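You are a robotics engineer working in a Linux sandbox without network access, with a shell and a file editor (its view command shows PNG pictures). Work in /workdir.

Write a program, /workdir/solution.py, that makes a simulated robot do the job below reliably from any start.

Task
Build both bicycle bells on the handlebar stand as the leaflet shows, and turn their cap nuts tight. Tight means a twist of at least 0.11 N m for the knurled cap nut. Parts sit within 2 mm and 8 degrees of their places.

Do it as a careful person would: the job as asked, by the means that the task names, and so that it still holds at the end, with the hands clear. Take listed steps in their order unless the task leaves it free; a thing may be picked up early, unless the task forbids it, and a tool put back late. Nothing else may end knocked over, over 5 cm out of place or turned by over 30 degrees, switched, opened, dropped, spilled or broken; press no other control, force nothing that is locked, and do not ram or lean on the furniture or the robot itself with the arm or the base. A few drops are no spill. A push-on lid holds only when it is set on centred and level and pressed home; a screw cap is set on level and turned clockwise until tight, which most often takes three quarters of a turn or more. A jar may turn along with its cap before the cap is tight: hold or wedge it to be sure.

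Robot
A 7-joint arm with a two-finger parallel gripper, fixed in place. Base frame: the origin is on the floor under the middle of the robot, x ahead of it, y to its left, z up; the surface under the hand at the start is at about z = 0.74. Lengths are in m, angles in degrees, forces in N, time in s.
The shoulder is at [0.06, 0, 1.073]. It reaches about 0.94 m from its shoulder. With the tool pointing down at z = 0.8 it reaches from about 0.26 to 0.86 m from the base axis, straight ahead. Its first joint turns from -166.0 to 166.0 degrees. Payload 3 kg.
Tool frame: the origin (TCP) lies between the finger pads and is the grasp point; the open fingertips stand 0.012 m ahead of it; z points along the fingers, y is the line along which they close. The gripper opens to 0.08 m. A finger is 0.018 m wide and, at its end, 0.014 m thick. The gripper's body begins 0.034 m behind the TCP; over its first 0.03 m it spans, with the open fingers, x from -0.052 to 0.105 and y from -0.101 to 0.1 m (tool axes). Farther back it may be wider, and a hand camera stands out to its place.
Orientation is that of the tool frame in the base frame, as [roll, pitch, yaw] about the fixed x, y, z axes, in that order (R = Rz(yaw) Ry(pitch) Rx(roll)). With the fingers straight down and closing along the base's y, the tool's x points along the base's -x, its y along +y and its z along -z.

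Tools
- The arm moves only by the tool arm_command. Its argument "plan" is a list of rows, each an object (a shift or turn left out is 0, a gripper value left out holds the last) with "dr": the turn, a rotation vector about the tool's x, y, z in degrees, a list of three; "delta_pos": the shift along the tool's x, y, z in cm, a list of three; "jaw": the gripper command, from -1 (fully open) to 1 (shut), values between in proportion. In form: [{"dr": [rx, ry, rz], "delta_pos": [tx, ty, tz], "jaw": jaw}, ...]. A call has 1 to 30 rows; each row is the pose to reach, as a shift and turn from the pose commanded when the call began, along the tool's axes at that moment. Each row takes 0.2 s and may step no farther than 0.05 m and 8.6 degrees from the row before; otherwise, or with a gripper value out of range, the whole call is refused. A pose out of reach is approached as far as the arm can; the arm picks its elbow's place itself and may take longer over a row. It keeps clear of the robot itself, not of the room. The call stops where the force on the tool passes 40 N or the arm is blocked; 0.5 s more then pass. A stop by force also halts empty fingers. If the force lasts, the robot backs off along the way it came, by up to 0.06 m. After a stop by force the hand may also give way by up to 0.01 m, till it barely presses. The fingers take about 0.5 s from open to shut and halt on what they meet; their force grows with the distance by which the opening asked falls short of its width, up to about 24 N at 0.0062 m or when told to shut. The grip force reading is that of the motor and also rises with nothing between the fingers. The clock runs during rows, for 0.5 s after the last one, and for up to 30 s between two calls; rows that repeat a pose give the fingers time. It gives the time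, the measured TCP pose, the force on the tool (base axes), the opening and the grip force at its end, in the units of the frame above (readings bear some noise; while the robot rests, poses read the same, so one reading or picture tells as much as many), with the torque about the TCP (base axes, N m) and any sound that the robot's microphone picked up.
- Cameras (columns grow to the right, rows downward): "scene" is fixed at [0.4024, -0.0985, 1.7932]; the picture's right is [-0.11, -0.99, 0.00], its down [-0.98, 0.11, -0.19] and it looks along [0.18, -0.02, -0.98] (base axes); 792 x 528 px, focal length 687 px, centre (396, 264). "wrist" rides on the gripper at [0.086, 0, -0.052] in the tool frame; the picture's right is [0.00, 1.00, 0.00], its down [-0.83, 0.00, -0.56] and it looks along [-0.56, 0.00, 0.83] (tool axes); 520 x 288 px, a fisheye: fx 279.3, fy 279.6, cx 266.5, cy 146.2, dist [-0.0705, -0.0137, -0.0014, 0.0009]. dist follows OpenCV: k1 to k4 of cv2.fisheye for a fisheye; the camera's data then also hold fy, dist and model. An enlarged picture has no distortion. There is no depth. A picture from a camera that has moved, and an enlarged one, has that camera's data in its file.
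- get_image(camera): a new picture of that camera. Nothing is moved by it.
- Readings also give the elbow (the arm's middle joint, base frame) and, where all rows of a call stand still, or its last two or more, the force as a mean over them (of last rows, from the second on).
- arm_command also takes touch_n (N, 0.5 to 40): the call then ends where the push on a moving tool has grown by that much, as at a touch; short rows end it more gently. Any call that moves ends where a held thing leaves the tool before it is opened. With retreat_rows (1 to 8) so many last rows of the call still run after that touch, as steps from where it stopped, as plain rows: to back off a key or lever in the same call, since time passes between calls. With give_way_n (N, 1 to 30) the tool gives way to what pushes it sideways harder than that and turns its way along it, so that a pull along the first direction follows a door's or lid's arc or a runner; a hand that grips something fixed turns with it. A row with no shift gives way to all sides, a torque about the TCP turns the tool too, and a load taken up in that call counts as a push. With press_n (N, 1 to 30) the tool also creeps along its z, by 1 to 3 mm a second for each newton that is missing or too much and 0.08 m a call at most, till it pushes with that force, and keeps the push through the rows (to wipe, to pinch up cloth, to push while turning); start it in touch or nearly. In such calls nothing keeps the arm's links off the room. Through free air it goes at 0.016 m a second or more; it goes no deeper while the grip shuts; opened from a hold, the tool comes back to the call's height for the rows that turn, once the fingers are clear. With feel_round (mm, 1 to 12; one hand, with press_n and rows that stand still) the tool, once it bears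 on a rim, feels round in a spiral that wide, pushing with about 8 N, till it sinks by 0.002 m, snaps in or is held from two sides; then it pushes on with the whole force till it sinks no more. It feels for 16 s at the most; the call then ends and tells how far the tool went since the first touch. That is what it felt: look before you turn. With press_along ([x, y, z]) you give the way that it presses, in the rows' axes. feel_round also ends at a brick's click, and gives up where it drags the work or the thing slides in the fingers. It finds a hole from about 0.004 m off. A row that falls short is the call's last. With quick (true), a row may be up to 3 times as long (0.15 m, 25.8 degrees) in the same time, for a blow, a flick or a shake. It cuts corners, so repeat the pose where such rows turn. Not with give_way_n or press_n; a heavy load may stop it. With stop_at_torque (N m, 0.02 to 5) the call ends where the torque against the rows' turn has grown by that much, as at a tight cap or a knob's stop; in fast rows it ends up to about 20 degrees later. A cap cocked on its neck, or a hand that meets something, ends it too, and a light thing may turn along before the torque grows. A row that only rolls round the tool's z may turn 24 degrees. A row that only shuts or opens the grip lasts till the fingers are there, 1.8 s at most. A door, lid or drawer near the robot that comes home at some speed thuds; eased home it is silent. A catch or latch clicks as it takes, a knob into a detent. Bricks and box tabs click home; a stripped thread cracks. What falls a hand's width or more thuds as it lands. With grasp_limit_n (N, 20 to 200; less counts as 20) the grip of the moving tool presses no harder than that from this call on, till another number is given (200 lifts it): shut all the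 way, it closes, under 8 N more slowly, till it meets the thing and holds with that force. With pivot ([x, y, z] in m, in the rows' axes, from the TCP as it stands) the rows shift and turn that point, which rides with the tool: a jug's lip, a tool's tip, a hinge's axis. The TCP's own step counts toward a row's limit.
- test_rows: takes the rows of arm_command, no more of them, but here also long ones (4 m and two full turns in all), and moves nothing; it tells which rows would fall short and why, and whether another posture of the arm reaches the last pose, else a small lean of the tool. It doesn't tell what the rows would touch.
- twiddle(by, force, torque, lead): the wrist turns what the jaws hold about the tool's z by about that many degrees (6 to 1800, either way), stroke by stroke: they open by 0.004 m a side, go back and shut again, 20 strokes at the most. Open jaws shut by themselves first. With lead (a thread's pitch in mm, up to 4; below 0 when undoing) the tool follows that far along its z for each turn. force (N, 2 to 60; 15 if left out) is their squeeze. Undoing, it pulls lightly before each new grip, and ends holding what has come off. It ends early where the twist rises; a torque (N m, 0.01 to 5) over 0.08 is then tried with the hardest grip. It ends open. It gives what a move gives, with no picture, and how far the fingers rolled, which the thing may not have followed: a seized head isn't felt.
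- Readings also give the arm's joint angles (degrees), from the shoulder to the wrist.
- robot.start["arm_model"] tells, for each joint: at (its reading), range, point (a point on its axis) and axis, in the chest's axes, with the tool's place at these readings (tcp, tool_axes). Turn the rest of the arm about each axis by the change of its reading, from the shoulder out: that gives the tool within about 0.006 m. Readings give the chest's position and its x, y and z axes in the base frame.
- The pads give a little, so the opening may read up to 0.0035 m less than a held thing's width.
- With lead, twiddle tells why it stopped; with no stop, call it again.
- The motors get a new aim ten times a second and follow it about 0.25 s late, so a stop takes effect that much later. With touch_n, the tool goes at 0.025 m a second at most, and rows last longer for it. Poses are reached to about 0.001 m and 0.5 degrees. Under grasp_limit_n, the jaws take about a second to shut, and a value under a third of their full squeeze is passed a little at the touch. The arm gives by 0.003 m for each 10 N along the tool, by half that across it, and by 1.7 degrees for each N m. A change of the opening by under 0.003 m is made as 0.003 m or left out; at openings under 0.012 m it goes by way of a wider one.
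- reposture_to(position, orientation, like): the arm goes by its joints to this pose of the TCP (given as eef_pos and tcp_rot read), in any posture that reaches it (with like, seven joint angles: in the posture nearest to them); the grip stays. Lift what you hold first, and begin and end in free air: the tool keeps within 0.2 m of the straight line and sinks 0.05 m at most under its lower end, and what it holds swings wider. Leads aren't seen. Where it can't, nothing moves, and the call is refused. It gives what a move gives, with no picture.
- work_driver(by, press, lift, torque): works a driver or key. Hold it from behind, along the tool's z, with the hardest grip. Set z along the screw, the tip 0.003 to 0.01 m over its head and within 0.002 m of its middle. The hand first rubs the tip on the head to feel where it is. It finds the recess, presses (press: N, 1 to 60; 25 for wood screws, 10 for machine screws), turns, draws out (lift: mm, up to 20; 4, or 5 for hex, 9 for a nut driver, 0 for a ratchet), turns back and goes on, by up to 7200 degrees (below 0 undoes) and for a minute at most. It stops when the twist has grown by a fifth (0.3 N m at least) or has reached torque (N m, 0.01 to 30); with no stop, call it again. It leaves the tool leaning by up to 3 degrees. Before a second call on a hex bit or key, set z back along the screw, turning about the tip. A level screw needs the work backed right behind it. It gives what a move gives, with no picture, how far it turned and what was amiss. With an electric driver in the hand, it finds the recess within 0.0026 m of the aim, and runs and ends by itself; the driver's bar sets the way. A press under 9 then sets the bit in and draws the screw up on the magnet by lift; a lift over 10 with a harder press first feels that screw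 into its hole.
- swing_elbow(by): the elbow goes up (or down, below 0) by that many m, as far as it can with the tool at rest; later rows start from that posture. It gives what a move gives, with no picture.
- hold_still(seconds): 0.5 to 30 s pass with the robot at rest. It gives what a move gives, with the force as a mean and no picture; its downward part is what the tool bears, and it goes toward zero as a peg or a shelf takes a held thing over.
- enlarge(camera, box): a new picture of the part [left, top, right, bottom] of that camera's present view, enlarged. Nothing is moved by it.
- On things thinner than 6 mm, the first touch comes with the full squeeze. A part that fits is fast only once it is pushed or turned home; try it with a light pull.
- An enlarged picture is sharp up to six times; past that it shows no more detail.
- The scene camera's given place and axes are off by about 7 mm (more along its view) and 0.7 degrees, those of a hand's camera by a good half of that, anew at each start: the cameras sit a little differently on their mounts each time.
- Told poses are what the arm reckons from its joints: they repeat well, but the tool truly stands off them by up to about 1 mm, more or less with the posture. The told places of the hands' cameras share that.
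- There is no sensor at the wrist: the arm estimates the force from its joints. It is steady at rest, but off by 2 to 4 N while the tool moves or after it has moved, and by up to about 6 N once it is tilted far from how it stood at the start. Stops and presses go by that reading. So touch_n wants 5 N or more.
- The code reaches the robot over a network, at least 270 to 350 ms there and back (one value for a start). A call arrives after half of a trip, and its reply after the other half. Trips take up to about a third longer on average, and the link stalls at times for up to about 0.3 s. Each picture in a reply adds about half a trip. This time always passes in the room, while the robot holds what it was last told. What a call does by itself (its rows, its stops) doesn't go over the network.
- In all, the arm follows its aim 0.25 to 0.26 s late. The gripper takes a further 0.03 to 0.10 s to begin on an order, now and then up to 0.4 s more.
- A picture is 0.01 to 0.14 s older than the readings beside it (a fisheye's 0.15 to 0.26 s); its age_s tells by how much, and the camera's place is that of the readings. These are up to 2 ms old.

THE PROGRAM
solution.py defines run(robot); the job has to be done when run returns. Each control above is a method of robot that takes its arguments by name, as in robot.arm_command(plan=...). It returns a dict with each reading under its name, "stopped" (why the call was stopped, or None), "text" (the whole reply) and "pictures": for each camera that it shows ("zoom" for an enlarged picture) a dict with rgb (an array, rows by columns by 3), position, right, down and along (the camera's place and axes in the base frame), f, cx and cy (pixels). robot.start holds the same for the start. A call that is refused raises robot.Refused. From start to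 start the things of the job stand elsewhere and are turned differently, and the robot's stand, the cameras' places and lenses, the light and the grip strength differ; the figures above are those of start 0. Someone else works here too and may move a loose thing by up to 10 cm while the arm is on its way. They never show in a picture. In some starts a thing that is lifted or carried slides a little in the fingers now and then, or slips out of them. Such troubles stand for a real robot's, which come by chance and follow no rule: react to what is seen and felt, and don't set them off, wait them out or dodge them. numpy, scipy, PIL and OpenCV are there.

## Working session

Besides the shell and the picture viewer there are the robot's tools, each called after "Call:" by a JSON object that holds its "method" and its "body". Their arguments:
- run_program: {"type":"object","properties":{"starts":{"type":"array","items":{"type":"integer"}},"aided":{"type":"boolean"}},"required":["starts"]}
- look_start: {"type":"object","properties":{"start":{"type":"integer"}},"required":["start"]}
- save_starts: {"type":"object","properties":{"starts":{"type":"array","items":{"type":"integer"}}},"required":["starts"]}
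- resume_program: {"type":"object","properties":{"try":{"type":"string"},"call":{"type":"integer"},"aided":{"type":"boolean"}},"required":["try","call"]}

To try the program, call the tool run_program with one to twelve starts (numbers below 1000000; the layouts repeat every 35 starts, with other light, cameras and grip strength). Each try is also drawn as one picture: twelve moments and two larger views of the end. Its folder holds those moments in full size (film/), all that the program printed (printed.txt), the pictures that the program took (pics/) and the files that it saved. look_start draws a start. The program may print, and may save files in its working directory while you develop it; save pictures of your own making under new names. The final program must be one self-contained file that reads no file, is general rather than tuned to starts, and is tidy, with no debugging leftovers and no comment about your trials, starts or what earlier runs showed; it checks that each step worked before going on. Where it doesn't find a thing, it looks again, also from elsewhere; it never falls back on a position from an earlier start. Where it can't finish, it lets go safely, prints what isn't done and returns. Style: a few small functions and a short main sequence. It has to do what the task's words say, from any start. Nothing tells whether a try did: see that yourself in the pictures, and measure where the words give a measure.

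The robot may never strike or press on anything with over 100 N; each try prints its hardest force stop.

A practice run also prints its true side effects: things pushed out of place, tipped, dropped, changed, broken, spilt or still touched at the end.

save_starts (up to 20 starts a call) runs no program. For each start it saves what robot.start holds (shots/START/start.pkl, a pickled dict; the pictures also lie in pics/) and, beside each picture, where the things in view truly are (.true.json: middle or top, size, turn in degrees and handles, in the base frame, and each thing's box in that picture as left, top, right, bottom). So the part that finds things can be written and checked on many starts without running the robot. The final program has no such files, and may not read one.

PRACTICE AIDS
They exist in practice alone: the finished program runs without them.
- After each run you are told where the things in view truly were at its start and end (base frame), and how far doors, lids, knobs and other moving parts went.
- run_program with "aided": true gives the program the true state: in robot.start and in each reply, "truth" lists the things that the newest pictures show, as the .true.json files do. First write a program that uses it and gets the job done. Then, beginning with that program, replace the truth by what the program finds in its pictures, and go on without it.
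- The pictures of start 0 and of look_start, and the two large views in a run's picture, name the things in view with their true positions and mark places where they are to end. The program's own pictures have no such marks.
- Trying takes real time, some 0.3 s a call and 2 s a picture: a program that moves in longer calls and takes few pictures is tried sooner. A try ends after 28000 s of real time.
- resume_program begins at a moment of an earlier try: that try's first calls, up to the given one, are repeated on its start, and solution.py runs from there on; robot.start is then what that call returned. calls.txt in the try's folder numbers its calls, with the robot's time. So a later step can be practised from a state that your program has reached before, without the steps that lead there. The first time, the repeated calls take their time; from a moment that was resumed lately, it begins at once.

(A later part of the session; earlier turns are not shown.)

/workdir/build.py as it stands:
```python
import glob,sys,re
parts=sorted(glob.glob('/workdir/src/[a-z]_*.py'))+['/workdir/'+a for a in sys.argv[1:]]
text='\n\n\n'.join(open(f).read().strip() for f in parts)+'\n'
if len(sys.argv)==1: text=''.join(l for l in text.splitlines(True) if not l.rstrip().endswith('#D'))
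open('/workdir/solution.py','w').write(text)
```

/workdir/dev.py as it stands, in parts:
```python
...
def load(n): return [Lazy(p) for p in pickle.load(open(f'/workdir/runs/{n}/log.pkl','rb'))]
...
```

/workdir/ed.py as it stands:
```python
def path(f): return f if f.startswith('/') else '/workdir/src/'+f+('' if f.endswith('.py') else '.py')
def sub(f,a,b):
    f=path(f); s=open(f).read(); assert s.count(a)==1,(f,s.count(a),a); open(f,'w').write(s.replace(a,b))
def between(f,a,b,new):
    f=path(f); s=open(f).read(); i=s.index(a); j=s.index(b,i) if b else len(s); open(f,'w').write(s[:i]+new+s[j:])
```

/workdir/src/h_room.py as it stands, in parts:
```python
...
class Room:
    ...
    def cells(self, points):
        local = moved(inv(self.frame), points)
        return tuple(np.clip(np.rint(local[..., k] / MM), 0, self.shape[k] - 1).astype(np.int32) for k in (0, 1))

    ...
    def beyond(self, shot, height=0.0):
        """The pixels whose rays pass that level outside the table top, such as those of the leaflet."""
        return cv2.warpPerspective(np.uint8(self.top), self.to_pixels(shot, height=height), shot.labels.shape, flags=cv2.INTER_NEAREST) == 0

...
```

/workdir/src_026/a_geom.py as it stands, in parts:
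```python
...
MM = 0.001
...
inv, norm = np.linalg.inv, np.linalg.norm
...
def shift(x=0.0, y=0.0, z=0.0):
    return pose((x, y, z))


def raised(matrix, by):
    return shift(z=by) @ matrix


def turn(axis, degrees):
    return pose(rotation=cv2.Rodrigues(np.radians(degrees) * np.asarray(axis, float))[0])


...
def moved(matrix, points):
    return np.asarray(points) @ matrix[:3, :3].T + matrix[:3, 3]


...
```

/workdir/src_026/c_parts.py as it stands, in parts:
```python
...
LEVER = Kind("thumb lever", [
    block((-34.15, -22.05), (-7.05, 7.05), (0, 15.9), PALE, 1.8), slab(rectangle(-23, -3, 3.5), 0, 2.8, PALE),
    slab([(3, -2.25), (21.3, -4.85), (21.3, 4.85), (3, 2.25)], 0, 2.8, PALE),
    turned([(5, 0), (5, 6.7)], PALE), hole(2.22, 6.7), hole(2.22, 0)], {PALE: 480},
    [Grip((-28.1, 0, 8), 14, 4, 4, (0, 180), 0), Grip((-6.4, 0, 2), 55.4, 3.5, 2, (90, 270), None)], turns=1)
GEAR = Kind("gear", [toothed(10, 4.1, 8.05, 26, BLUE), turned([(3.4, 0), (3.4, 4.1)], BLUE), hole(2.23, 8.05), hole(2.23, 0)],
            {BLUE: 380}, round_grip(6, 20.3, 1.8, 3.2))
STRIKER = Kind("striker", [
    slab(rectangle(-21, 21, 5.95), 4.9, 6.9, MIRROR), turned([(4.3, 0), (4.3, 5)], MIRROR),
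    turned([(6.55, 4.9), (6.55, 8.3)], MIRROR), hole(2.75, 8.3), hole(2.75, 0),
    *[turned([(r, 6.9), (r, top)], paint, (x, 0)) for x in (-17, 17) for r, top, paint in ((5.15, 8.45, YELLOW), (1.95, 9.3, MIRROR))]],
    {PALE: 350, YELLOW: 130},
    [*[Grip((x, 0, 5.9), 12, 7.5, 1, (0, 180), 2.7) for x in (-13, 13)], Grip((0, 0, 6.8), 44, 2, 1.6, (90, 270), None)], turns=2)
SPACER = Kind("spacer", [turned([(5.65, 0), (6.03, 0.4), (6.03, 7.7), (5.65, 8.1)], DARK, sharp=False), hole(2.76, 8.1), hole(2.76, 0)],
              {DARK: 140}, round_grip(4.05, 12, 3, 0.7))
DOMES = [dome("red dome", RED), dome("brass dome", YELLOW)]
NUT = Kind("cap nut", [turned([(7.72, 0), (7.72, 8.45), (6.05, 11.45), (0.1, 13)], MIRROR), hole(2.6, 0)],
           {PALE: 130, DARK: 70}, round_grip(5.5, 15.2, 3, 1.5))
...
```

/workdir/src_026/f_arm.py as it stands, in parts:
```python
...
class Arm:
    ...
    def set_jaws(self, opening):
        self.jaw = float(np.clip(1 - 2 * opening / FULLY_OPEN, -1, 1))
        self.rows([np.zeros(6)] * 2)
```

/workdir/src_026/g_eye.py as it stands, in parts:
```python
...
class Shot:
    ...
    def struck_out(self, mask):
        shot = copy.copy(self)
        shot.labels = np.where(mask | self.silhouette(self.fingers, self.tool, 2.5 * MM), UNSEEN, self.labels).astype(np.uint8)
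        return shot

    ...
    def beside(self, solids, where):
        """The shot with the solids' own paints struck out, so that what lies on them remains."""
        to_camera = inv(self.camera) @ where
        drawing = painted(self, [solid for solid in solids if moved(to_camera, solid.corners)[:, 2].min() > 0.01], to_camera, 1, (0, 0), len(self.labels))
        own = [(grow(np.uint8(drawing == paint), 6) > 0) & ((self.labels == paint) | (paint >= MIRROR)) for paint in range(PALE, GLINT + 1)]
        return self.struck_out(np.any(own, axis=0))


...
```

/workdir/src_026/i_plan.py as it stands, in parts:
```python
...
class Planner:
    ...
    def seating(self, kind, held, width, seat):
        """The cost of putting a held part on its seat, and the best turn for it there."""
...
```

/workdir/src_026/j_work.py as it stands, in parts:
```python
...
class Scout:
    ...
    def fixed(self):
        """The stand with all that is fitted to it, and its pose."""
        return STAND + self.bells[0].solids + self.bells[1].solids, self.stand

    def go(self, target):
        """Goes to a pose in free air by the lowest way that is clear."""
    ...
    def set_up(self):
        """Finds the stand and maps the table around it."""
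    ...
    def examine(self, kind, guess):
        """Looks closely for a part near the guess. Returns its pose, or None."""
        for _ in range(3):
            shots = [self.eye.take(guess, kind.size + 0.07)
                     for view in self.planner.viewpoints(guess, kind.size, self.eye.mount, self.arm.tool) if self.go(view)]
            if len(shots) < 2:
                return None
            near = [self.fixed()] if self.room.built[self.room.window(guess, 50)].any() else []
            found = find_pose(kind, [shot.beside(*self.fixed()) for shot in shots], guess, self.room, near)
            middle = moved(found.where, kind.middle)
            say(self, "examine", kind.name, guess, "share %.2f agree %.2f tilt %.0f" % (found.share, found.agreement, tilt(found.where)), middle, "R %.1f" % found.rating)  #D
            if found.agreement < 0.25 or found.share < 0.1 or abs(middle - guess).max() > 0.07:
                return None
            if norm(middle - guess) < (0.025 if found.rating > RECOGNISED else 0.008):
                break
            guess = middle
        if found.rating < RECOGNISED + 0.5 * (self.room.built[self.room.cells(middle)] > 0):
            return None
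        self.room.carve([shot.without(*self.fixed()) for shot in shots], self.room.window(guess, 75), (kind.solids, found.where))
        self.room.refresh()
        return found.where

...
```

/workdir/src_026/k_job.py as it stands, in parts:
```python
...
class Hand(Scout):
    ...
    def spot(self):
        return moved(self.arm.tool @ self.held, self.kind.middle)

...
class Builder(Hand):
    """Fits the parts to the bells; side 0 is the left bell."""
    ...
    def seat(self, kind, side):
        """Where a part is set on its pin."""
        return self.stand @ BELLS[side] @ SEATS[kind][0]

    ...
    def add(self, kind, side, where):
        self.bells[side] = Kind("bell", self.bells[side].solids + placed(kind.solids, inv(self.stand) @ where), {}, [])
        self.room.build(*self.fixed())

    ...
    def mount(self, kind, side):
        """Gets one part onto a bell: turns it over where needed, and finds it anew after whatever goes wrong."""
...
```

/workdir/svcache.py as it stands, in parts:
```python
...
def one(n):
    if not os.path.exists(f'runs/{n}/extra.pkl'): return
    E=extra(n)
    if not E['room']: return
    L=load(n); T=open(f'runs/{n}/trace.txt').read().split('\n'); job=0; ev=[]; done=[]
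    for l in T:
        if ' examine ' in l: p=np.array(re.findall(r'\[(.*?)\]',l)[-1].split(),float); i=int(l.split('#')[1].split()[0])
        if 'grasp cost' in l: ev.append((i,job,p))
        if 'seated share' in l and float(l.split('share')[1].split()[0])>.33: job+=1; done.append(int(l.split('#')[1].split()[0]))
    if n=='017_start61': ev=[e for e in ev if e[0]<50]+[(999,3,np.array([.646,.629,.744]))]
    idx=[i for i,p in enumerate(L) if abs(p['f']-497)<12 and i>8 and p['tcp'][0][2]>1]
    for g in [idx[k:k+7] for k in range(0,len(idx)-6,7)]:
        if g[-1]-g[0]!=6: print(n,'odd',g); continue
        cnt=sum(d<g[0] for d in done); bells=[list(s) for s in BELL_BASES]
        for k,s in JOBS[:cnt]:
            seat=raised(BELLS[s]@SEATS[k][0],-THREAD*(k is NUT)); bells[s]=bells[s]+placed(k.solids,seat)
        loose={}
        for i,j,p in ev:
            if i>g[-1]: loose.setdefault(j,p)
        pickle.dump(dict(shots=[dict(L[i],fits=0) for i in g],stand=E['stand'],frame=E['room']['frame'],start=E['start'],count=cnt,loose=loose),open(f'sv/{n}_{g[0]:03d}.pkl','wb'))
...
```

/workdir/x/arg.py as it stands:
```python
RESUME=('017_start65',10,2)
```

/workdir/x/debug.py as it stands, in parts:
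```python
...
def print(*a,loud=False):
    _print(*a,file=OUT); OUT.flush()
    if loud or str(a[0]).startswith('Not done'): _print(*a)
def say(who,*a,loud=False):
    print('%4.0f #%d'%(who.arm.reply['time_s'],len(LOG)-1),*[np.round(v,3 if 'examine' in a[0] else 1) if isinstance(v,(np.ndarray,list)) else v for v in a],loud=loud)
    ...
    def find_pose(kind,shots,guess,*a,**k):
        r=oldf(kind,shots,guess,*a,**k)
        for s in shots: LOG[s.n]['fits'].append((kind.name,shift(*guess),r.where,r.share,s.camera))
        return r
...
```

```bash
cd /workdir && export OMP_NUM_THREADS=1 OPENBLAS_NUM_THREADS=1; python - <<'E'
from ed import *
sub('j_work','''            found = find_pose(kind, [shot.beside(*self.fixed()) for shot in shots], guess, self.room, near)
''','''            level = self.room.built[self.room.cells(guess)]
            views = [shot.beside(*self.fixed()).struck_out(self.room.beyond(shot, level)) for shot in shots]
            found = find_pose(kind, views, guess, self.room, near)
''')
E
awk '$0 ~ /(57[0-9]|58[0-9])\./' runs/026_start45/calls.txt | cut -c1-110 | head -14; grep -n "" runs/026_start45/calls.txt | sed -n 1,3p | cut -c1-150
echo "RESUME=('026_start45',4,2)" > x/arg.py; python build.py x/debug.py x/resume.py x/arg.py
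```

```text
248 570.2 s arm_command
249 570.7 s enlarge
250 574.1 s arm_command
251 575.6 s arm_command
252 577.2 s arm_command
253 578.9 s arm_command
254 581.0 s reposture_to
255 581.5 s enlarge
256 583.2 s arm_command
257 586.4 s reposture_to
258 588.7 s arm_command
259 589.1 s enlarge
1:1 3.3 s reposture_to
2:2 3.6 s enlarge
3:3 7.2 s reposture_to
```

Call:
{"method": "resume_program", "body": {"try": "026_start45", "call": 255}}

```text
start 45: the program ran to its end; ended at 903 s after 147 calls; force stops 0; side effects: none; picture: runs/027_start45/film.png
truly, at the start (base frame, m): bell stand middle [0.62, 0.312, 0.791], turned 74.0 degrees; thumb lever middle [0.435, 0.454, 0.754], turned -137.0 degrees; bell gear middle [0.3, 0.495, 0.744], turned 68.0 degrees; bell striker middle [0.349, 0.468, 0.745], turned -91.0 degrees; bell spacer middle [0.377, 0.511, 0.744], turned 5.0 degrees; red bell dome middle [0.801, 0.271, 0.761], turned 135.0 degrees; thumb lever middle [0.359, 0.665, 0.754], turned 131.0 degrees; bell gear middle [0.439, 0.65, 0.754], turned -150.0 degrees; bell striker middle [0.563, 0.594, 0.745], turned -39.0 degrees; bell spacer middle [0.356, 0.615, 0.754], turned 141.0 degrees; brass bell dome middle [0.784, 0.144, 0.761], turned -23.0 degrees; knurled cap nut middle [0.888, 0.148, 0.747], turned 61.0 degrees; knurled cap nut middle [0.862, 0.247, 0.756], turned -41.0 degrees
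truly, at the end (base frame, m): bell stand middle [0.619, 0.312, 0.791], turned 75.0 degrees; thumb lever middle [0.655, 0.356, 0.816], turned 132.0 degrees; bell gear middle [0.633, 0.381, 0.812], turned 30.0 degrees; bell striker middle [0.605, 0.259, 0.817], turned -105.0 degrees; bell spacer middle [0.377, 0.511, 0.744], turned 5.0 degrees; red bell dome middle [0.801, 0.271, 0.761], turned 135.0 degrees; thumb lever middle [0.626, 0.249, 0.816], turned 133.0 degrees; bell gear middle [0.603, 0.274, 0.812], turned -34.0 degrees; bell striker middle [0.634, 0.365, 0.817], turned 75.0 degrees; bell spacer middle [0.356, 0.615, 0.754], turned 141.0 degrees; brass bell dome middle [0.784, 0.144, 0.761], turned -23.0 degrees; knurled cap nut middle [0.888, 0.148, 0.747], turned 61.0 degrees; knurled cap nut middle [0.862, 0.247, 0.756], turned -41.0 degrees; dome board middle [0.799, 0.219, 0.745], turned -45.0 degrees; bell leaflet middle [0.746, 0.667, 0.873], turned -42.0 degrees; bell works board middle [0.438, 0.58, 0.748], turned -45.0 degrees
striker 0 True
striker 1 True
end t=903 cpu 48 shots 46
```

```bash
cd /workdir && cut -c1-150 runs/027_start45/trace.txt | grep -v -E "off \[|bell share|seating" | head -50; echo; grep -n -E "miss|STOP|grasp cost|examine" runs/026_start40/trace.txt | cut -c1-140 | sed -n 1,62p
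```

```text
 620 #8 examine striker [0.349 0.468 0.75 ] share 0.61 agree 0.84 tilt 0 [0.349 0.469 0.745] R 3.7
 620 #8  grasp cost 0.6 own 0.4 True w 12 lean 0 pitch 0 [-0.  0. 10.]
 630 #9  pre-grasp share 0.75 agree 0.88 [ 0.3 -0.2 -0.3]
 634 #9  down miss [-0.9  0.1  0.4] F [-0.6 -0.4  1.1]
 635 #9  gripped 10.6 F [-0.7 -0.4  1.1]
 638 #10  in hand share 0.74 [-0.  -0.1  0. ] [ 0.3 -0.3  0. ]
 647 #11  in hand share 0.76 [0.  0.1 0. ] [-0.5  0.1 -0.2]
 654 #12  insert miss [ 0.1  0.1 -0. ] F [-1.3  0.4  0.7] False
 654 #13  in hand share 0.72 [ 0.  -0.  -0.1] [ 0.5 -0.3  0. ]
 659 #14  seated share 0.78 [ 0.1 -0.1 -0. ] [ 0.2 -0.1 -0.4]
striker 0 True
 682 #16 examine striker [0.622 0.614 0.75 ] share 0.51 agree 0.87 tilt 179 [0.626 0.617 0.743] R 3.0
 682 #16  grasp cost 23.2 own 5.8 False w 12 lean 28 pitch 152 [ 7. -0. 11.]
 697 #17  pre-grasp share 0.69 agree 0.67 [ 0.  -0.2 -0.1]
 701 #17  down miss [-0.2  0.1  0.8] F [-0.2 -3.   1.4]
 702 #17  gripped 10.6 F [-0.1 -3.1  1.3]
 705 #18  in hand share 0.61 [-0.1  0.2 -0.1] [ 1.4  0.3 -1. ]
 718 #18  set down miss [ 0.   0.2 -0.1] tilt 87
 731 #20 examine striker [0.504 0.374 0.762] share 0.65 agree 0.82 tilt 1 [0.487 0.403 0.745] R 3.8
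 742 #22 examine striker [0.487 0.403 0.745] share 0.59 agree 0.82 tilt 0 [0.487 0.403 0.744] R 3.6
 742 #22  grasp cost 0.5 own 0.4 True w 12 lean 0 pitch 0 [ 0. -0. 10.]
 758 #23  pre-grasp share 0.76 agree 0.86 [-0.1 -0.1  0.1]
 762 #23  down miss [0.1 0.  0.3] F [-0.6 -0.3  0.1]
 763 #23  gripped 10.6 F [-0.6 -0.3  0.2]
 766 #24  in hand share 0.75 [ 0.  -0.  -0.1] [0.1 0.  0.1]
  STOP t=771 the held thing left the tool; the commanded pose is now the measured one
  NOTE t=771 heard: thud
 808 #33 examine striker [0.49  0.416 0.75 ] share 0.49 agree 0.87 tilt 178 [0.491 0.417 0.744] R 3.0
 808 #33  grasp cost 21.6 own 4.4 False w 12 lean 42 pitch 136 [-7. -0. 10.]
 820 #34  pre-grasp share 0.70 agree 0.91 [ 0.7 -0.4  0.1]
 824 #34  down miss [-0.5 -0.1 -0.1] F [ 0.3 -3.6  0.1]
 825 #34  gripped 10.6 F [ 0.4 -3.6  0.2]
 828 #35  in hand share 0.71 [-0.4 -0.2  1. ] [-0.8  2.9 -1.5]
 842 #35  set down miss [ 0.2  0.1 -0.2] tilt 92
 853 #37 examine striker [0.246 0.55  0.762] share 0.62 agree 0.83 tilt 1 [0.266 0.521 0.745] R 3.9
 863 #39 examine striker [0.266 0.521 0.745] share 0.62 agree 0.82 tilt 0 [0.266 0.521 0.744] R 3.9
 863 #39  grasp cost 0.5 own 0.4 True w 12 lean 0 pitch 0 [-0. -0. 10.]
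 871 #40  pre-grasp share 0.77 agree 0.88 [-0.1  0.   0.4]
 875 #40  down miss [-0.2 -0.  -0.4] F [-0.2 -0.1  0. ]
 876 #40  gripped 10.6 F [-0.1 -0.1  0. ]
 879 #41  in hand share 0.68 [ 0.4 -0.   0.3] [-0.1  0.3 -0. ]
 888 #42  in hand share 0.69 [ 0.  0. -0.] [-0.2 -0.3 -0. ]
 896 #43  insert miss [ 0.  -0.  -0.1] F [-0.6 -0.7  1.4] False
 896 #44  in hand share 0.76 [ 0.  0. -0.] [ 0.2  0.1 -0. ]
 900 #45  seated share 0.79 [-0.  -0.3 -0.1] [ 0.1 -0.1 -0.2]
striker 1 True
end t=903 cpu 48 shots 46

3:  84 #18 examine thumb lever [0.631 0.378 0.75 ] share 0.62 agree 0.93 tilt 88 [0.621 0.388 0.746] R 3.2
4:  84 #18  grasp cost 13.6 own 2.2 False w 55 lean 13 pitch 76 [ 2. -0. 11.]
6: 105 #19  down miss [-0.8  0.9  0.4] F [ 1.8 -0.4 -0.8]
9: 125 #20  set down miss [-0.3 -0.2 -0.1] tilt 25
10: 139 #22 examine thumb lever [0.477 0.403 0.756] share 0.68 agree 0.93 tilt 1 [0.484 0.408 0.748] R 3.6
11: 139 #22  grasp cost 0.6 own 0.1 True w 14 lean 4 pitch 4 [-0.  0.  6.]
13: 152 #23  down miss [0.4 0.1 0.1] F [ 2.3 -0.4 -2.5]
19: 172 #26  insert miss [0.4 0.1 0.3] F [-1.  -0.2  0.3] False
25: 199 #30 examine thumb lever [0.581 0.319 0.75 ] share 0.61 agree 0.78 tilt 1 [0.591 0.319 0.757] R 3.3
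26: 199 #30  grasp cost 0.5 own 0.1 True w 14 lean 1 pitch 0 [0. 0. 6.]
28: 211 #31  down miss [ 0.3  0.7 -0.2] F [ 1.  -1.  -0.1]
34: 230 #34  insert miss [ 0.4 -0.   8.1] F [-0.6  0.2 -2. ] True
36:  STOP t=233 stopped in row 3: it sank and bears again, or is held from two sides; the commanded pose is now the measured one
37: 233 #34  felt miss [-0.4 -0.  -0.5] F [-0.3  0.3 -0.8]
42: 254 #38 examine gear [0.463 0.185 0.75 ] share 0.49 agree 0.81 tilt 1 [0.463 0.187 0.744] R 4.1
43: 254 #38  grasp cost 1.0 own 0.8 True w 20 lean 5 pitch 4 [ 4. -0. 10.]
45: 271 #39  down miss [ 0.5  0.4 -0.9] F [ 1.5 -0.4 -1.8]
51: 293 #42  insert miss [ 0.2 -0.2 -0.3] F [ 0.6 -1.2  0.4] False
57: 316 #46 examine gear [0.665 0.262 0.75 ] share 0.57 agree 0.79 tilt 0 [0.662 0.263 0.754] R 4.2
58: 316 #46  grasp cost 0.8 own 0.7 True w 20 lean 0 pitch 0 [ 0.  0. 10.]
60: 328 #47  down miss [ 0.4 -0.6 -0.1] F [ 0.2 -0.4 -1.9]
66: 346 #50  insert miss [ 0.2  0.  -0. ] F [-0.4  0.  -0.6] False
72: 371 #54 examine striker [0.629 0.202 0.75 ] share 0.61 agree 0.81 tilt 1 [0.629 0.202 0.755] R 3.7
73: 371 #54  grasp cost 0.6 own 0.4 True w 12 lean 1 pitch 0 [-0.  0. 10.]
75: 382 #55  down miss [ 1.2  0.  -0.1] F [ 0.7  0.6 -0.9]
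81: 400 #58  insert miss [ 0.7 -0.1 20.9] F [-1.9 -1.4  2.9] True
83:  STOP t=404 stopped in row 3: it sank and bears again, or is held from two sides; the commanded pose is now the measured one
84: 404 #58  felt miss [ 0.2 -0.3 -0.7] F [ 0.9 -1.3 -2. ]
89: 429 #62 examine striker [0.531 0.19  0.75 ] share 0.58 agree 0.79 tilt 20 [0.533 0.191 0.747] R 3.7
90: 429 #62  grasp cost 9.2 own 9.1 True w 12 lean 20 pitch 0 [-0. -0. 11.]
92: 442 #63  down miss [0.4 0.4 1.7] F [ 1.1  0.5 -3.7]
98: 460 #66  insert miss [-0.5  0.2 31.2] F [-0.2  1.2  0. ] True
100:  STOP t=466 stopped in row 3: it sank and bears again, or is held from two sides; the commanded pose is now the measured one
101: 466 #66  felt miss [-1.3  2.7 13.8] F [-0.2 -0.4 -0.7]
108: 479 #69  insert miss [-0.4  0.8 33.2] F [-3.  -0.2 -1.4] True
110:  STOP t=484 stopped in row 3: it sank and bears again, or is held from two sides; the commanded pose is now the measured one
111: 484 #69  felt miss [-1.   2.6  1.6] F [-1.1 -2.4 -1.1]
116: 502 #73 examine spacer [0.548 0.354 0.75 ] share 0.61 agree 0.69 tilt 89 [0.546 0.356 0.745] R 3.6
117: 502 #73  grasp cost 13.9 own 1.2 False w 12 lean 6 pitch 88 [ 0. -0. 10.]
119: 518 #74  down miss [ 0.5 -0.4  0.1] F [ 1.5 -1.3 -0.5]
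122: 535 #75  set down miss [ 0.3 -0.2  0.3] tilt 37
123: 549 #77 examine spacer [0.477 0.403 0.75 ] share 0.69 agree 0.87 tilt 1 [0.48  0.409 0.743] R 4.3
124: 549 #77  grasp cost 1.4 own 1.3 True w 12 lean 1 pitch 0 [ 0.  0. 10.]
126: 565 #78  down miss [-0.   0.3 -0.1] F [ 2.2 -2.   0.1]
130:  STOP t=575 the held thing left the tool; the commanded pose is now the measured one
132: 609 #88 examine spacer [0.52  0.366 0.75 ] share 0.63 agree 0.79 tilt 90 [0.519 0.368 0.745] R 3.7
133: 609 #88  grasp cost 10.7 own 0.6 False w 12 lean 42 pitch 48 [-5.5 -0.   9. ]
135: 626 #91 examine spacer [0.519 0.368 0.745] share 0.04 agree -0.40 tilt 64 [0.559 0.365 0.775] R -0.3
136: 646 #93 examine spacer [ 0.674 -0.109  0.75 ] share 0.00 agree -0.00 tilt 60 [ 0.686 -0.055  0.734] R -0.1
137: 661 #95 examine spacer [0.52  0.366 0.75 ] share 0.08 agree -0.35 tilt 87 [0.543 0.355 0.811] R -0.3
138: 674 #97 examine spacer [0.647 0.04  0.75 ] share 0.04 agree -0.05 tilt 35 [0.637 0.002 0.713] R 0.2
139: 722 #106 examine spacer [0.639 0.054 0.75 ] share 0.00 agree 0.00 tilt 90 [0.612 0.04  0.745] R -0.0
140: 739 #108 examine spacer [0.597 0.391 0.75 ] share 0.59 agree 0.79 tilt 90 [0.596 0.394 0.745] R 3.5
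141: 739 #108  grasp cost 11.4 own 0.3 False w 12 lean 14 pitch 76 [2. 0. 9.]
143: 753 #109  down miss [ 0.3 -0.1  0.4] F [1.1 0.1 0.1]
146: 768 #110  set down miss [ 0.3 -0.3 -0. ] tilt 25
147: 782 #112 examine spacer [0.477 0.403 0.751] share 0.67 agree 0.85 tilt 2 [0.481 0.404 0.743] R 4.3
148: 782 #112  grasp cost 1.4 own 1.3 True w 12 lean 2 pitch 0 [ 0.  0. 10.]
150: 795 #113  down miss [ 0.3 -0.1 -0.2] F [-0.1  0.7 -1.5]
156: 813 #116  insert miss [ 0.4  0.2 -0.2] F [1.2 0.3 0.2] False
162: 840 #120 examine spacer [0.639 0.054 0.75 ] share 0.03 agree 0.00 tilt 58 [0.629 0.072 0.797] R -0.1
163: 860 #122 examine spacer [ 0.668 -0.113  0.75 ] share 0.00 agree 0.00 tilt 60 [ 0.648 -0.092  0.714] R -0.0
```

```bash
cd /workdir && export OMP_NUM_THREADS=1 OPENBLAS_NUM_THREADS=1; python - <<'E'
import json,glob
for f in glob.glob('shots/5/**/*scene*.true.json',recursive=True)[:1]:
    d=json.load(open(f)); d=d if isinstance(d,list) else d.get('things',d)
    print([ {k:v for k,v in t.items() if k!='box'} for t in d if 'board' in str(t.get('name',t))][:2] if isinstance(d,list) else str(d)[:600])
E
cat > x/hook2.py <<'E'
_aim=Builder.aim
_dropped=set(); _rng=[]
def _a(self,side,height):
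    if not _rng: _rng.append(np.random.default_rng(int(self.stand[0,3]*1e5))); _rng.append(_rng[0].integers(0,2,6))
    k=[LEVER,GEAR,STRIKER,SPACER,DOMES[side],NUT].index(self.kind)
    if k not in _dropped and _rng[1][k]==side:
        _dropped.add(k)
        cost,goal=self.planner.seating(self.kind,self.held,self.width,self.seat(self.kind,side))
        way=(self.arm.tool-goal)[:3,3]*(1,1,0); way=moved(turn(Z,_rng[0].uniform(-60,60)),way/norm(way))*_rng[0].uniform(.01,.06)
        top=self.stand[2,3]+.125
        if self.go(shift(*way)@raised(goal,top-goal[2,3])@inv(self.held)):
            self.arm.set_jaws(self.width+.012); self.arm.set_jaws(0)
            say(self,'FORCED DROP',self.kind.name,moved(inv(self.stand),self.spot())/MM)
            return None
    return _aim(self,side,height)
Builder.aim=_a
def _run(robot):
    b=Builder(robot); res=[]
    if b.set_up():
        for pair in [[LEVER]*2,[GEAR]*2,[STRIKER]*2,[SPACER]*2,DOMES,[NUT]*2]:
            for s,k in enumerate(pair):
                ok=b.mount(k,s); say(b,'JOB',k.name,s,ok); res.append(int(ok))
                if not ok and k in DOMES: print(res,loud=True); return
    print(res,loud=True)
E
python build.py x/debug.py x/hook2.py
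```

```text
[{'name': 'dome board', 'centre': [0.62, -0.26, 0.745], 'size': [0.16, 0.15, 0.01], 'yaw': -90.0, 'tilt': 0, 'foot_top_z': [0.74, 0.75]}]
```

Call:
{"method": "run_program", "body": {"starts": [0,5,8,13,19,26]}}

```text
start 0: the program ran to its end; ended at 2636 s after 1163 calls; force stops 1, the hardest at 40 N; side effects: none; picture: runs/028_start0/film.png
truly, at the start (base frame, m): bell stand middle [0.659, -0.195, 0.791], turned 31.0 degrees; thumb lever middle [0.695, -0.027, 0.758], turned 46.0 degrees; bell gear middle [0.525, 0.073, 0.744], turned -17.0 degrees; bell striker middle [0.58, -0.024, 0.755], turned 24.0 degrees; bell spacer middle [0.487, 0.009, 0.744], turned 173.0 degrees; red bell dome middle [0.679, -0.403, 0.76], turned -107.0 degrees; thumb lever middle [0.628, 0.175, 0.746], turned -5.0 degrees; bell gear middle [0.631, 0.076, 0.754], turned 162.0 degrees; bell striker middle [0.578, 0.119, 0.755], turned 169.0 degrees; bell spacer middle [0.722, 0.145, 0.744], turned -27.0 degrees; brass bell dome middle [0.659, -0.55, 0.76], turned -161.0 degrees; knurled cap nut middle [0.634, -0.481, 0.756], turned 170.0 degrees; knurled cap nut middle [0.596, -0.537, 0.756], turned 179.0 degrees; bell works board middle [0.62, 0.05, 0.748], turned -90.0 degrees; orange t-shirt middle [0.779, 0.27, 0.772], its own corners (two of the hem, then the upper outer ends) [[0.764, 0.355, 0.742], [0.783, 0.278, 0.741], [0.681, 0.221, 0.741], [0.853, 0.326, 0.741]], the middle of its top edge [0.751, 0.18, 0.742], 21% lying open
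truly, at the end (base frame, m): bell stand middle [0.659, -0.195, 0.791], turned 31.0 degrees; thumb lever middle [0.62, -0.245, 0.816], turned 87.0 degrees; bell spacer middle [0.63, -0.191, 0.76], turned 153.0 degrees; red bell dome middle [0.612, -0.224, 0.825], turned -155.0 degrees; thumb lever middle [0.714, -0.187, 0.816], turned 88.0 degrees; bell gear middle [0.718, -0.11, 0.76], turned -164.0 degrees; brass bell dome middle [0.706, -0.166, 0.821], turned -148.0 degrees; knurled cap nut middle [0.634, -0.481, 0.756], turned 171.0 degrees; knurled cap nut middle [0.596, -0.537, 0.756], turned 179.0 degrees; bell leaflet middle [0.915, -0.189, 0.873], turned -89.0 degrees; bell works board middle [0.62, 0.05, 0.748], turned -90.0 degrees; dome board middle [0.613, -0.463, 0.745], turned -91.0 degrees
[1, 1, 1, 0, 1, 1, 1, 0, 1, 0]
end t=2635 cpu 337 shots 361

start 5: the program ran to its end; ended at 4064 s after 1754 calls; force stops 0; side effects: none; picture: runs/028_start5/film.png
truly, at the start (base frame, m): bell stand middle [0.618, -0.01, 0.791], turned -63.0 degrees; thumb lever middle [0.592, 0.319, 0.758], turned -7.0 degrees; bell gear middle [0.463, 0.187, 0.744], turned 70.0 degrees; bell striker middle [0.533, 0.191, 0.747], turned -35.0 degrees; bell spacer middle [0.493, 0.259, 0.744], turned -168.0 degrees; red bell dome middle [0.658, -0.225, 0.761], turned 90.0 degrees; thumb lever middle [0.621, 0.388, 0.746], turned 156.0 degrees; bell gear middle [0.662, 0.263, 0.754], turned 83.0 degrees; bell striker middle [0.629, 0.202, 0.755], turned -143.0 degrees; bell spacer middle [0.546, 0.356, 0.746], turned -99.0 degrees; brass bell dome middle [0.582, -0.225, 0.761], turned 90.0 degrees; knurled cap nut middle [0.547, -0.304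, 0.756], turned -40.0 degrees; knurled cap nut middle [0.551, -0.339, 0.756], turned 70.0 degrees; dome board middle [0.62, -0.26, 0.745], turned -90.0 degrees
truly, at the end (base frame, m): bell stand middle [0.655, -0.029, 0.791], turned -52.0 degrees; thumb lever middle [0.669, -0.083, 0.816], turned 0.0 degrees; bell striker middle [0.613, -0.03, 0.761], turned -53.0 degrees; red bell dome middle [0.621, 0.014, 0.825], turned -76.0 degrees; thumb lever middle [0.602, 0.003, 0.816], turned 6.0 degrees; bell gear middle [0.702, -0.081, 0.812], turned -89.0 degrees; brass bell dome middle [0.689, -0.089, 0.823], turned 115.0 degrees; knurled cap nut middle [0.547, -0.304, 0.756], turned -40.0 degrees; knurled cap nut middle [0.551, -0.339, 0.756], turned 70.0 degrees; bell leaflet middle [0.894, 0.072, 0.873], turned -79.0 degrees; dome board middle [0.62, -0.259, 0.745], turned -90.0 degrees; bell works board middle [0.624, 0.256, 0.748], turned -97.0 degrees
[1, 1, 1, 1, 1, 0, 1, 0, 1, 0]
end t=4063 cpu 544 shots 554

start 8: the program ran to its end; ended at 1313 s after 634 calls; force stops 0; side effects: none; picture: runs/028_start8/film.png
truly, at the start (base frame, m): bell stand middle [0.52, 0.463, 0.791], turned -133.0 degrees; thumb lever middle [0.437, 0.587, 0.758], turned -86.0 degrees; bell gear middle [0.324, 0.58, 0.754], turned 171.0 degrees; bell striker middle [0.351, 0.537, 0.755], turned -159.0 degrees; bell spacer middle [0.219, 0.554, 0.744], turned -21.0 degrees; red bell dome middle [0.693, 0.3, 0.761], turned 136.0 degrees; thumb lever middle [0.349, 0.701, 0.758], turned 124.0 degrees; bell gear middle [0.374, 0.602, 0.754], turned 138.0 degrees; bell striker middle [0.294, 0.66, 0.755], turned -91.0 degrees; bell spacer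 middle [0.211, 0.643, 0.744], turned 23.0 degrees; brass bell dome middle [0.641, 0.245, 0.761], turned 136.0 degrees; knurled cap nut middle [0.7, 0.214, 0.756], turned -126.0 degrees; knurled cap nut middle [0.737, 0.17, 0.747], turned 46.0 degrees
truly, at the end (base frame, m): bell stand middle [0.52, 0.463, 0.791], turned -133.0 degrees; thumb lever middle [0.468, 0.441, 0.816], turned -78.0 degrees; bell gear middle [0.476, 0.409, 0.812], turned 138.0 degrees; red bell dome middle [0.558, 0.504, 0.825], turned 153.0 degrees; thumb lever middle [0.544, 0.522, 0.816], turned -77.0 degrees; brass bell dome middle [0.489, 0.412, 0.82], turned 21.0 degrees; knurled cap nut middle [0.7, 0.215, 0.756], turned -126.0 degrees; knurled cap nut middle [0.737, 0.17, 0.747], turned 46.0 degrees; bell works board middle [0.332, 0.615, 0.748], turned -45.0 degrees; dome board middle [0.693, 0.25, 0.745], turned -44.0 degrees; bell leaflet middle [0.699, 0.66, 0.873], turned -42.0 degrees
[1, 1, 1, 1, 1, 1, 1, 1, 1, 0]
end t=1312 cpu 185 shots 211

start 13: the program ran to its end; ended at 3055 s after 1278 calls; force stops 1, the hardest at 40 N; side effects: none; picture: runs/028_start13/film.png
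truly, at the start (base frame, m): bell stand middle [0.541, 0.348, 0.791], turned -122.0 degrees; thumb lever middle [0.506, 0.506, 0.758], turned -114.0 degrees; bell gear middle [0.369, 0.512, 0.754], turned -66.0 degrees; bell striker middle [0.37, 0.412, 0.745], turned 85.0 degrees; bell spacer middle [0.278, 0.474, 0.744], turned -21.0 degrees; red bell dome middle [0.762, 0.291, 0.757], turned -118.0 degrees; thumb lever middle [0.402, 0.609, 0.758], turned 49.0 degrees; bell gear middle [0.439, 0.431, 0.754], turned -24.0 degrees; bell striker middle [0.461, 0.605, 0.755], turned 124.0 degrees; bell spacer middle [0.312, 0.607, 0.744], turned 97.0 degrees; brass bell dome middle [0.712, 0.182, 0.761], turned 135.0 degrees; knurled cap nut middle [0.793, 0.088, 0.746], turned -150.0 degrees; knurled cap nut middle [0.822, 0.14, 0.756], turned 147.0 degrees
truly, at the end (base frame, m): bell stand middle [0.541, 0.348, 0.791], turned -122.0 degrees; thumb lever middle [0.495, 0.316, 0.816], turned -66.0 degrees; bell gear middle [0.509, 0.286, 0.812], turned 3.0 degrees; red bell dome middle [0.571, 0.395, 0.825], turned -148.0 degrees; thumb lever middle [0.553, 0.409, 0.816], turned -64.0 degrees; bell striker middle [0.512, 0.301, 0.817], turned -117.0 degrees; bell spacer middle [0.486, 0.363, 0.744], turned -133.0 degrees; brass bell dome middle [0.104, 0.613, 0.751], turned 165.0 degrees; knurled cap nut middle [0.793, 0.088, 0.746], turned -150.0 degrees; knurled cap nut middle [0.822, 0.14, 0.756], turned 147.0 degrees; bell works board middle [0.422, 0.541, 0.748], turned -41.0 degrees; orange t-shirt middle [0.361, 0.812, 0.772], its own corners (two of the hem, then the upper outer ends) [[0.29, 0.862, 0.742], [0.358, 0.821, 0.741], [0.325, 0.708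, 0.741], [0.373, 0.905, 0.741]], the middle of its top edge [0.405, 0.729, 0.742], 21% lying open
[1, 1, 1, 1, 1, 1, 1, 0, 1, 0]
end t=3055 cpu 417 shots 344

start 19: the program ran to its end; ended at 2496 s after 1118 calls; force stops 0; side effects: none; picture: runs/028_start19/film.png
truly, at the start (base frame, m): bell stand middle [0.47, 0.409, 0.791], turned -40.0 degrees; thumb lever middle [0.359, 0.609, 0.758], turned -46.0 degrees; bell gear middle [0.219, 0.551, 0.744], turned -170.0 degrees; bell striker middle [0.293, 0.468, 0.745], turned 46.0 degrees; bell spacer middle [0.336, 0.563, 0.754], turned 111.0 degrees; red bell dome middle [0.671, 0.36, 0.758], turned 141.0 degrees; thumb lever middle [0.345, 0.705, 0.758], turned 107.0 degrees; bell gear middle [0.245, 0.679, 0.744], turned -50.0 degrees; bell striker middle [0.41, 0.653, 0.745], turned 125.0 degrees; bell spacer middle [0.383, 0.546, 0.754], turned -86.0 degrees; brass bell dome middle [0.583, 0.27, 0.757], turned 149.0 degrees; knurled cap nut middle [0.752, 0.202, 0.756], turned 144.0 degrees; knurled cap nut middle [0.716, 0.25, 0.756], turned 158.0 degrees; bell works board middle [0.332, 0.607, 0.748], turned -48.0 degrees; dome board middle [0.693, 0.255, 0.745], turned -45.0 degrees; bell leaflet middle [0.729, 0.621, 0.873], turned -47.0 degrees
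truly, at the end (base frame, m): bell stand middle [0.47, 0.409, 0.791], turned -40.0 degrees; thumb lever middle [0.495, 0.359, 0.816], turned 16.0 degrees; bell spacer middle [0.512, 0.374, 0.825], turned -131.0 degrees; red bell dome middle [0.428, 0.444, 0.825], turned -113.0 degrees; thumb lever middle [0.411, 0.43, 0.816], turned 16.0 degrees; bell gear middle [0.527, 0.368, 0.812], turned 39.0 degrees; bell striker middle [0.512, 0.374, 0.817], turned -22.0 degrees; brass bell dome middle [0.17, 0.583, 0.751], turned 137.0 degrees; knurled cap nut middle [0.752, 0.202, 0.756], turned 144.0 degrees; knurled cap nut middle [0.716, 0.25, 0.756], turned 158.0 degrees; bell works board middle [0.331, 0.607, 0.748], turned -48.0 degrees; orange t-shirt middle [0.29, 0.883, 0.772], its own corners (two of the hem, then the upper outer ends) [[0.219, 0.933, 0.742], [0.287, 0.891, 0.741], [0.254, 0.779, 0.741], [0.302, 0.975, 0.741]], the middle of its top edge [0.334, 0.8, 0.742], 21% lying open
[1, 1, 1, 1, 1, 1, 1, 1, 1, 0]
end t=2496 cpu 369 shots 330

start 26: the program ran to its end; ended at 2588 s after 1093 calls; force stops 0; side effects: none; picture: runs/028_start26/film.png
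truly, at the start (base frame, m): bell stand middle [0.61, 0.379, 0.791], turned -15.0 degrees; thumb lever middle [0.383, 0.657, 0.758], turned -138.0 degrees; bell gear middle [0.466, 0.508, 0.754], turned 17.0 degrees; bell striker middle [0.372, 0.421, 0.745], turned 179.0 degrees; bell spacer middle [0.281, 0.494, 0.744], turned -120.0 degrees; red bell dome middle [0.773, 0.263, 0.761], turned 165.0 degrees; thumb lever middle [0.499, 0.586, 0.758], turned -41.0 degrees; bell gear middle [0.57, 0.564, 0.745], turned -74.0 degrees; bell striker middle [0.448, 0.579, 0.755], turned -47.0 degrees; bell spacer middle [0.319, 0.638, 0.744], turned -8.0 degrees; brass bell dome middle [0.775, 0.125, 0.758], turned 42.0 degrees; knurled cap nut middle [0.863, 0.243, 0.756], turned -131.0 degrees; knurled cap nut middle [0.878, 0.198, 0.756], turned -28.0 degrees; dome board middle [0.795, 0.221, 0.745], turned -50.0 degrees
truly, at the end (base frame, m): bell stand middle [0.61, 0.379, 0.791], turned -15.0 degrees; thumb lever middle [0.548, 0.373, 0.816], turned 42.0 degrees; bell gear middle [0.573, 0.395, 0.812], turned -133.0 degrees; bell striker middle [0.557, 0.394, 0.817], turned -16.0 degrees; bell spacer middle [0.667, 0.376, 0.814], turned -48.0 degrees; red bell dome middle [0.203, 0.663, 0.751], turned -141.0 degrees; thumb lever middle [0.654, 0.344, 0.816], turned 36.0 degrees; bell gear middle [0.679, 0.366, 0.812], turned 76.0 degrees; bell striker middle [0.664, 0.365, 0.817], turned 163.0 degrees; bell spacer middle [0.558, 0.394, 0.825], turned -138.0 degrees; brass bell dome middle [0.775, 0.125, 0.758], turned 42.0 degrees; knurled cap nut middle [0.863, 0.243, 0.756], turned -131.0 degrees; knurled cap nut middle [0.878, 0.198, 0.756], turned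 -28.0 degrees; bell works board middle [0.438, 0.58, 0.748], turned -45.0 degrees; orange t-shirt middle [0.396, 0.848, 0.772], its own corners (two of the hem, then the upper outer ends) [[0.325, 0.897, 0.742], [0.393, 0.856, 0.741], [0.36, 0.744, 0.741], [0.408, 0.94, 0.741]], the middle of its top edge [0.44, 0.764, 0.742], 21% lying open
[1, 1, 1, 1, 1, 1, 1, 0, 0]
end t=2588 cpu 381 shots 338
```

```bash
cd /workdir
cat > fd.py <<'E'
"""fd.py RUN_startS kindregex [n]: trace after forced drops"""
import sys,re
for n in sys.argv[1].split(','):
    L=open(f'runs/{n}/trace.txt').read().split('\n'); on=False; k=0; mx=int(sys.argv[3]) if len(sys.argv)>3 else 14
    for l in L:
        if 'FORCED' in l: on=bool(re.search(sys.argv[2],l)); k=0
        if on and ('JOB' in l or k<mx and not re.search(r'off \[|bell share|seating|NOTE|in hand|sank',l) and not ('examine' in l and float(l.split(' R ')[1])<1.3)):
            print(n[9:],re.sub(r' +',' ',l)[:125]); k+=1
        if 'JOB' in l: on=False
E
python fd.py 028_start0,028_start5,028_start8,028_start13,028_start19,028_start26 dome 13
```

```text
0 2291 #294 FORCED DROP brass dome [ 12.7 -34. 136.3]
0 2324 #303 examine brass dome [ 0.684 -0.352 0.75 ] share 0.47 agree 0.85 tilt 0 [ 0.683 -0.352 0.751] R 2.6
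0 2324 #303 grasp cost 0.3 own 0.3 True w 58 lean 0 pitch 0 [0. 0. 8.]
0 2333 #304 pre-grasp share 0.45 agree 0.88 [0.1 0.1 0.2]
0 2337 #304 down miss [ 0.2 0.1 -0.5] F [-0.4 1.6 -0.2]
0 2338 #304 gripped 56.7 F [-0.5 1.6 -0.2]
0 2359 #307 insert miss [-0.1 -0.2 -0.9] F [-1.3 1.5 -0.6] False
0 2363 #309 seated share 0.41 [-0. -0.3 -1.9] [-1.2 -0.4 0.1]
0 2369 #311 examine brass dome [ 0.706 -0.166 0.825] share 0.25 agree 0.79 tilt 157 [ 0.709 -0.166 0.809] R 1.7
0 2377 #313 examine brass dome [ 0.709 -0.166 0.809] share 0.21 agree 0.74 tilt 147 [ 0.711 -0.166 0.808] R 1.3
0 2539 #346 examine brass dome [ 0.666 -0.156 0.76 ] share 0.11 agree 0.84 tilt 137 [ 0.699 -0.165 0.797] R 1.3
0 2555 #348 examine brass dome [ 0.699 -0.165 0.797] share 0.46 agree 0.83 tilt 4 [ 0.706 -0.166 0.822] R 2.2
0 2564 #350 examine brass dome [ 0.706 -0.166 0.822] share 0.25 agree 0.80 tilt 157 [ 0.709 -0.166 0.809] R 1.6
0 2635 #360 JOB brass dome 1 False
5 3762 #501 FORCED DROP brass dome [ 51.1 -17.5 136.2]
5 4006 #547 examine brass dome [ 0.69 -0.091 0.804] share 0.46 agree 0.82 tilt 45 [ 0.69 -0.09 0.824] R 2.4
5 4063 #553 examine brass dome [ 0.689 -0.073 0.818] share 0.46 agree 0.80 tilt 45 [ 0.69 -0.09 0.824] R 2.4
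5 4063 #553 JOB brass dome 1 False
8  998 #154 FORCED DROP brass dome [ 63.1 20.3 136.1]
8 1266 #202 examine brass dome [0.486 0.417 0.813] share 0.27 agree 0.87 tilt 64 [0.488 0.414 0.817] R 1.6
8 1292 #206 examine brass dome [0.481 0.424 0.816] share 0.27 agree 0.87 tilt 62 [0.488 0.412 0.818] R 1.6
8 1312 #210 examine brass dome [0.484 0.42 0.811] share 0.37 agree 0.80 tilt 58 [0.488 0.412 0.819] R 1.9
8 1312 #210 JOB brass dome 1 False
13 2000 #236 FORCED DROP brass dome [ 63. 23.8 136.3]
13 2044 #245 examine brass dome [0.585 0.223 0.749] share 0.42 agree 0.88 tilt 179 [0.584 0.223 0.75 ] R 3.1
13 2044 #245 grasp cost 16.9 own 0.1 False w 58 lean 56 pitch 124 [-2. 0. 4.]
13 2061 #246 pre-grasp share 0.31 agree 0.88 [-0.1 -0. 0.2]
13 2065 #246 down miss [-0.2 -0.2 0.1] F [1.5 2.5 0.7]
13 2066 #246 gripped 57.2 F [1.3 2.6 0.6]
13  REFUSED it found no way there; nothing moved [11.3 50.8 0.7 81.8 30.5 95.7 26.3] [ 9. 25. 0. 126. 129. 19. -147.]
13 2083 #247 set down miss [ 0.1 -0.2 0.6] tilt 83
13 2095 #249 examine brass dome [0.632 0.079 0.77 ] share 0.26 agree 0.90 tilt 177 [0.688 0.103 0.75 ] R 1.9
13 2103 #251 examine brass dome [0.688 0.103 0.75 ] share 0.34 agree 0.87 tilt 176 [0.687 0.103 0.75 ] R 2.6
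13 2103 #251 grasp cost 17.1 own 0.1 False w 58 lean 56 pitch 128 [-2. -0. 4.]
13 2122 #252 pre-grasp share 0.38 agree 0.93 [ 0.1 -0.2 -0.2]
13 2126 #252 down miss [-0.5 0.4 -0. ] F [-1.4 -0.3 -0.1]
13 3055 #343 JOB brass dome 1 False
19 1335 #192 FORCED DROP brass dome [ 82.5 6.6 136.1]
19 1436 #222 examine brass dome [0.572 0.399 0.75 ] share 0.25 agree 0.92 tilt 174 [0.576 0.458 0.75 ] R 2.3
19 1453 #224 examine brass dome [0.576 0.458 0.75 ] share 0.47 agree 0.85 tilt 179 [0.575 0.459 0.751] R 3.0
19 1453 #224 grasp cost 17.0 own 0.2 False w 58 lean 56 pitch 124 [-2. 0. 6.]
19 1469 #225 pre-grasp share 0.53 agree 0.93 [ 0.7 -0.3 0. ]
19 1472 #225 down miss [-0. -0.3 -0.5] F [1.9 0. 3.2]
19 1474 #225 gripped 57.2 F [ 1.9 -0.1 2.9]
19 1496 #226 set down miss [ 0.1 -0.9 0.6] tilt 80
19 1507 #228 examine brass dome [0.626 0.096 0.771] share 0.31 agree 0.87 tilt 173 [0.648 0.124 0.751] R 2.4
19 1515 #230 examine brass dome [0.648 0.124 0.751] share 0.29 agree 0.85 tilt 167 [0.65 0.125 0.752] R 2.5
19 1515 #230 grasp cost 16.5 own 0.2 False w 58 lean 56 pitch 112 [-2. 0. 6.]
19 1535 #231 pre-grasp share 0.29 agree 0.92 [-0.7 -0.1 0.1]
19 1539 #231 down miss [-0.2 -0.5 -0.6] F [3.1 0.9 0.4]
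19 2496 #329 JOB brass dome 1 False
26 1693 #241 FORCED DROP red dome [-24.2 -42.2 135.9]
26 1736 #250 examine red dome [0.599 0.247 0.749] share 0.40 agree 0.52 tilt 177 [0.597 0.244 0.75 ] R 2.6
26 1736 #250 grasp cost 16.8 own 0.2 False w 58 lean 57 pitch 120 [-2. -0. 6.]
26 1753 #251 pre-grasp share 0.46 agree 0.52 [-0.4 0.4 0.6]
26 1756 #251 down miss [-0.1 -0.7 0.1] F [0.3 0.5 1.1]
26 1758 #251 gripped 56.7 F [0.5 0.4 1.2]
26 1774 #252 set down miss [-0.2 -0.1 0.3] tilt 77
26 1785 #254 examine red dome [0.627 0.111 0.771] share 0.29 agree 0.74 tilt 172 [0.647 0.15 0.749] R 2.1
26 1794 #256 examine red dome [0.647 0.15 0.749] share 0.35 agree 0.73 tilt 176 [0.647 0.148 0.75 ] R 2.5
26 1794 #256 grasp cost 16.7 own 0.1 False w 58 lean 56 pitch 120 [-2. 0. 4.]
26 1812 #257 pre-grasp share 0.46 agree 0.75 [ 0.3 -0. 0.5]
26 1816 #257 down miss [ 0.5 -0.2 -0.1] F [ 0.9 -0.4 2. ]
26 1817 #257 gripped 57.4 F [ 0.3 -0.4 1.7]
26 2588 #337 JOB red dome 0 False
```

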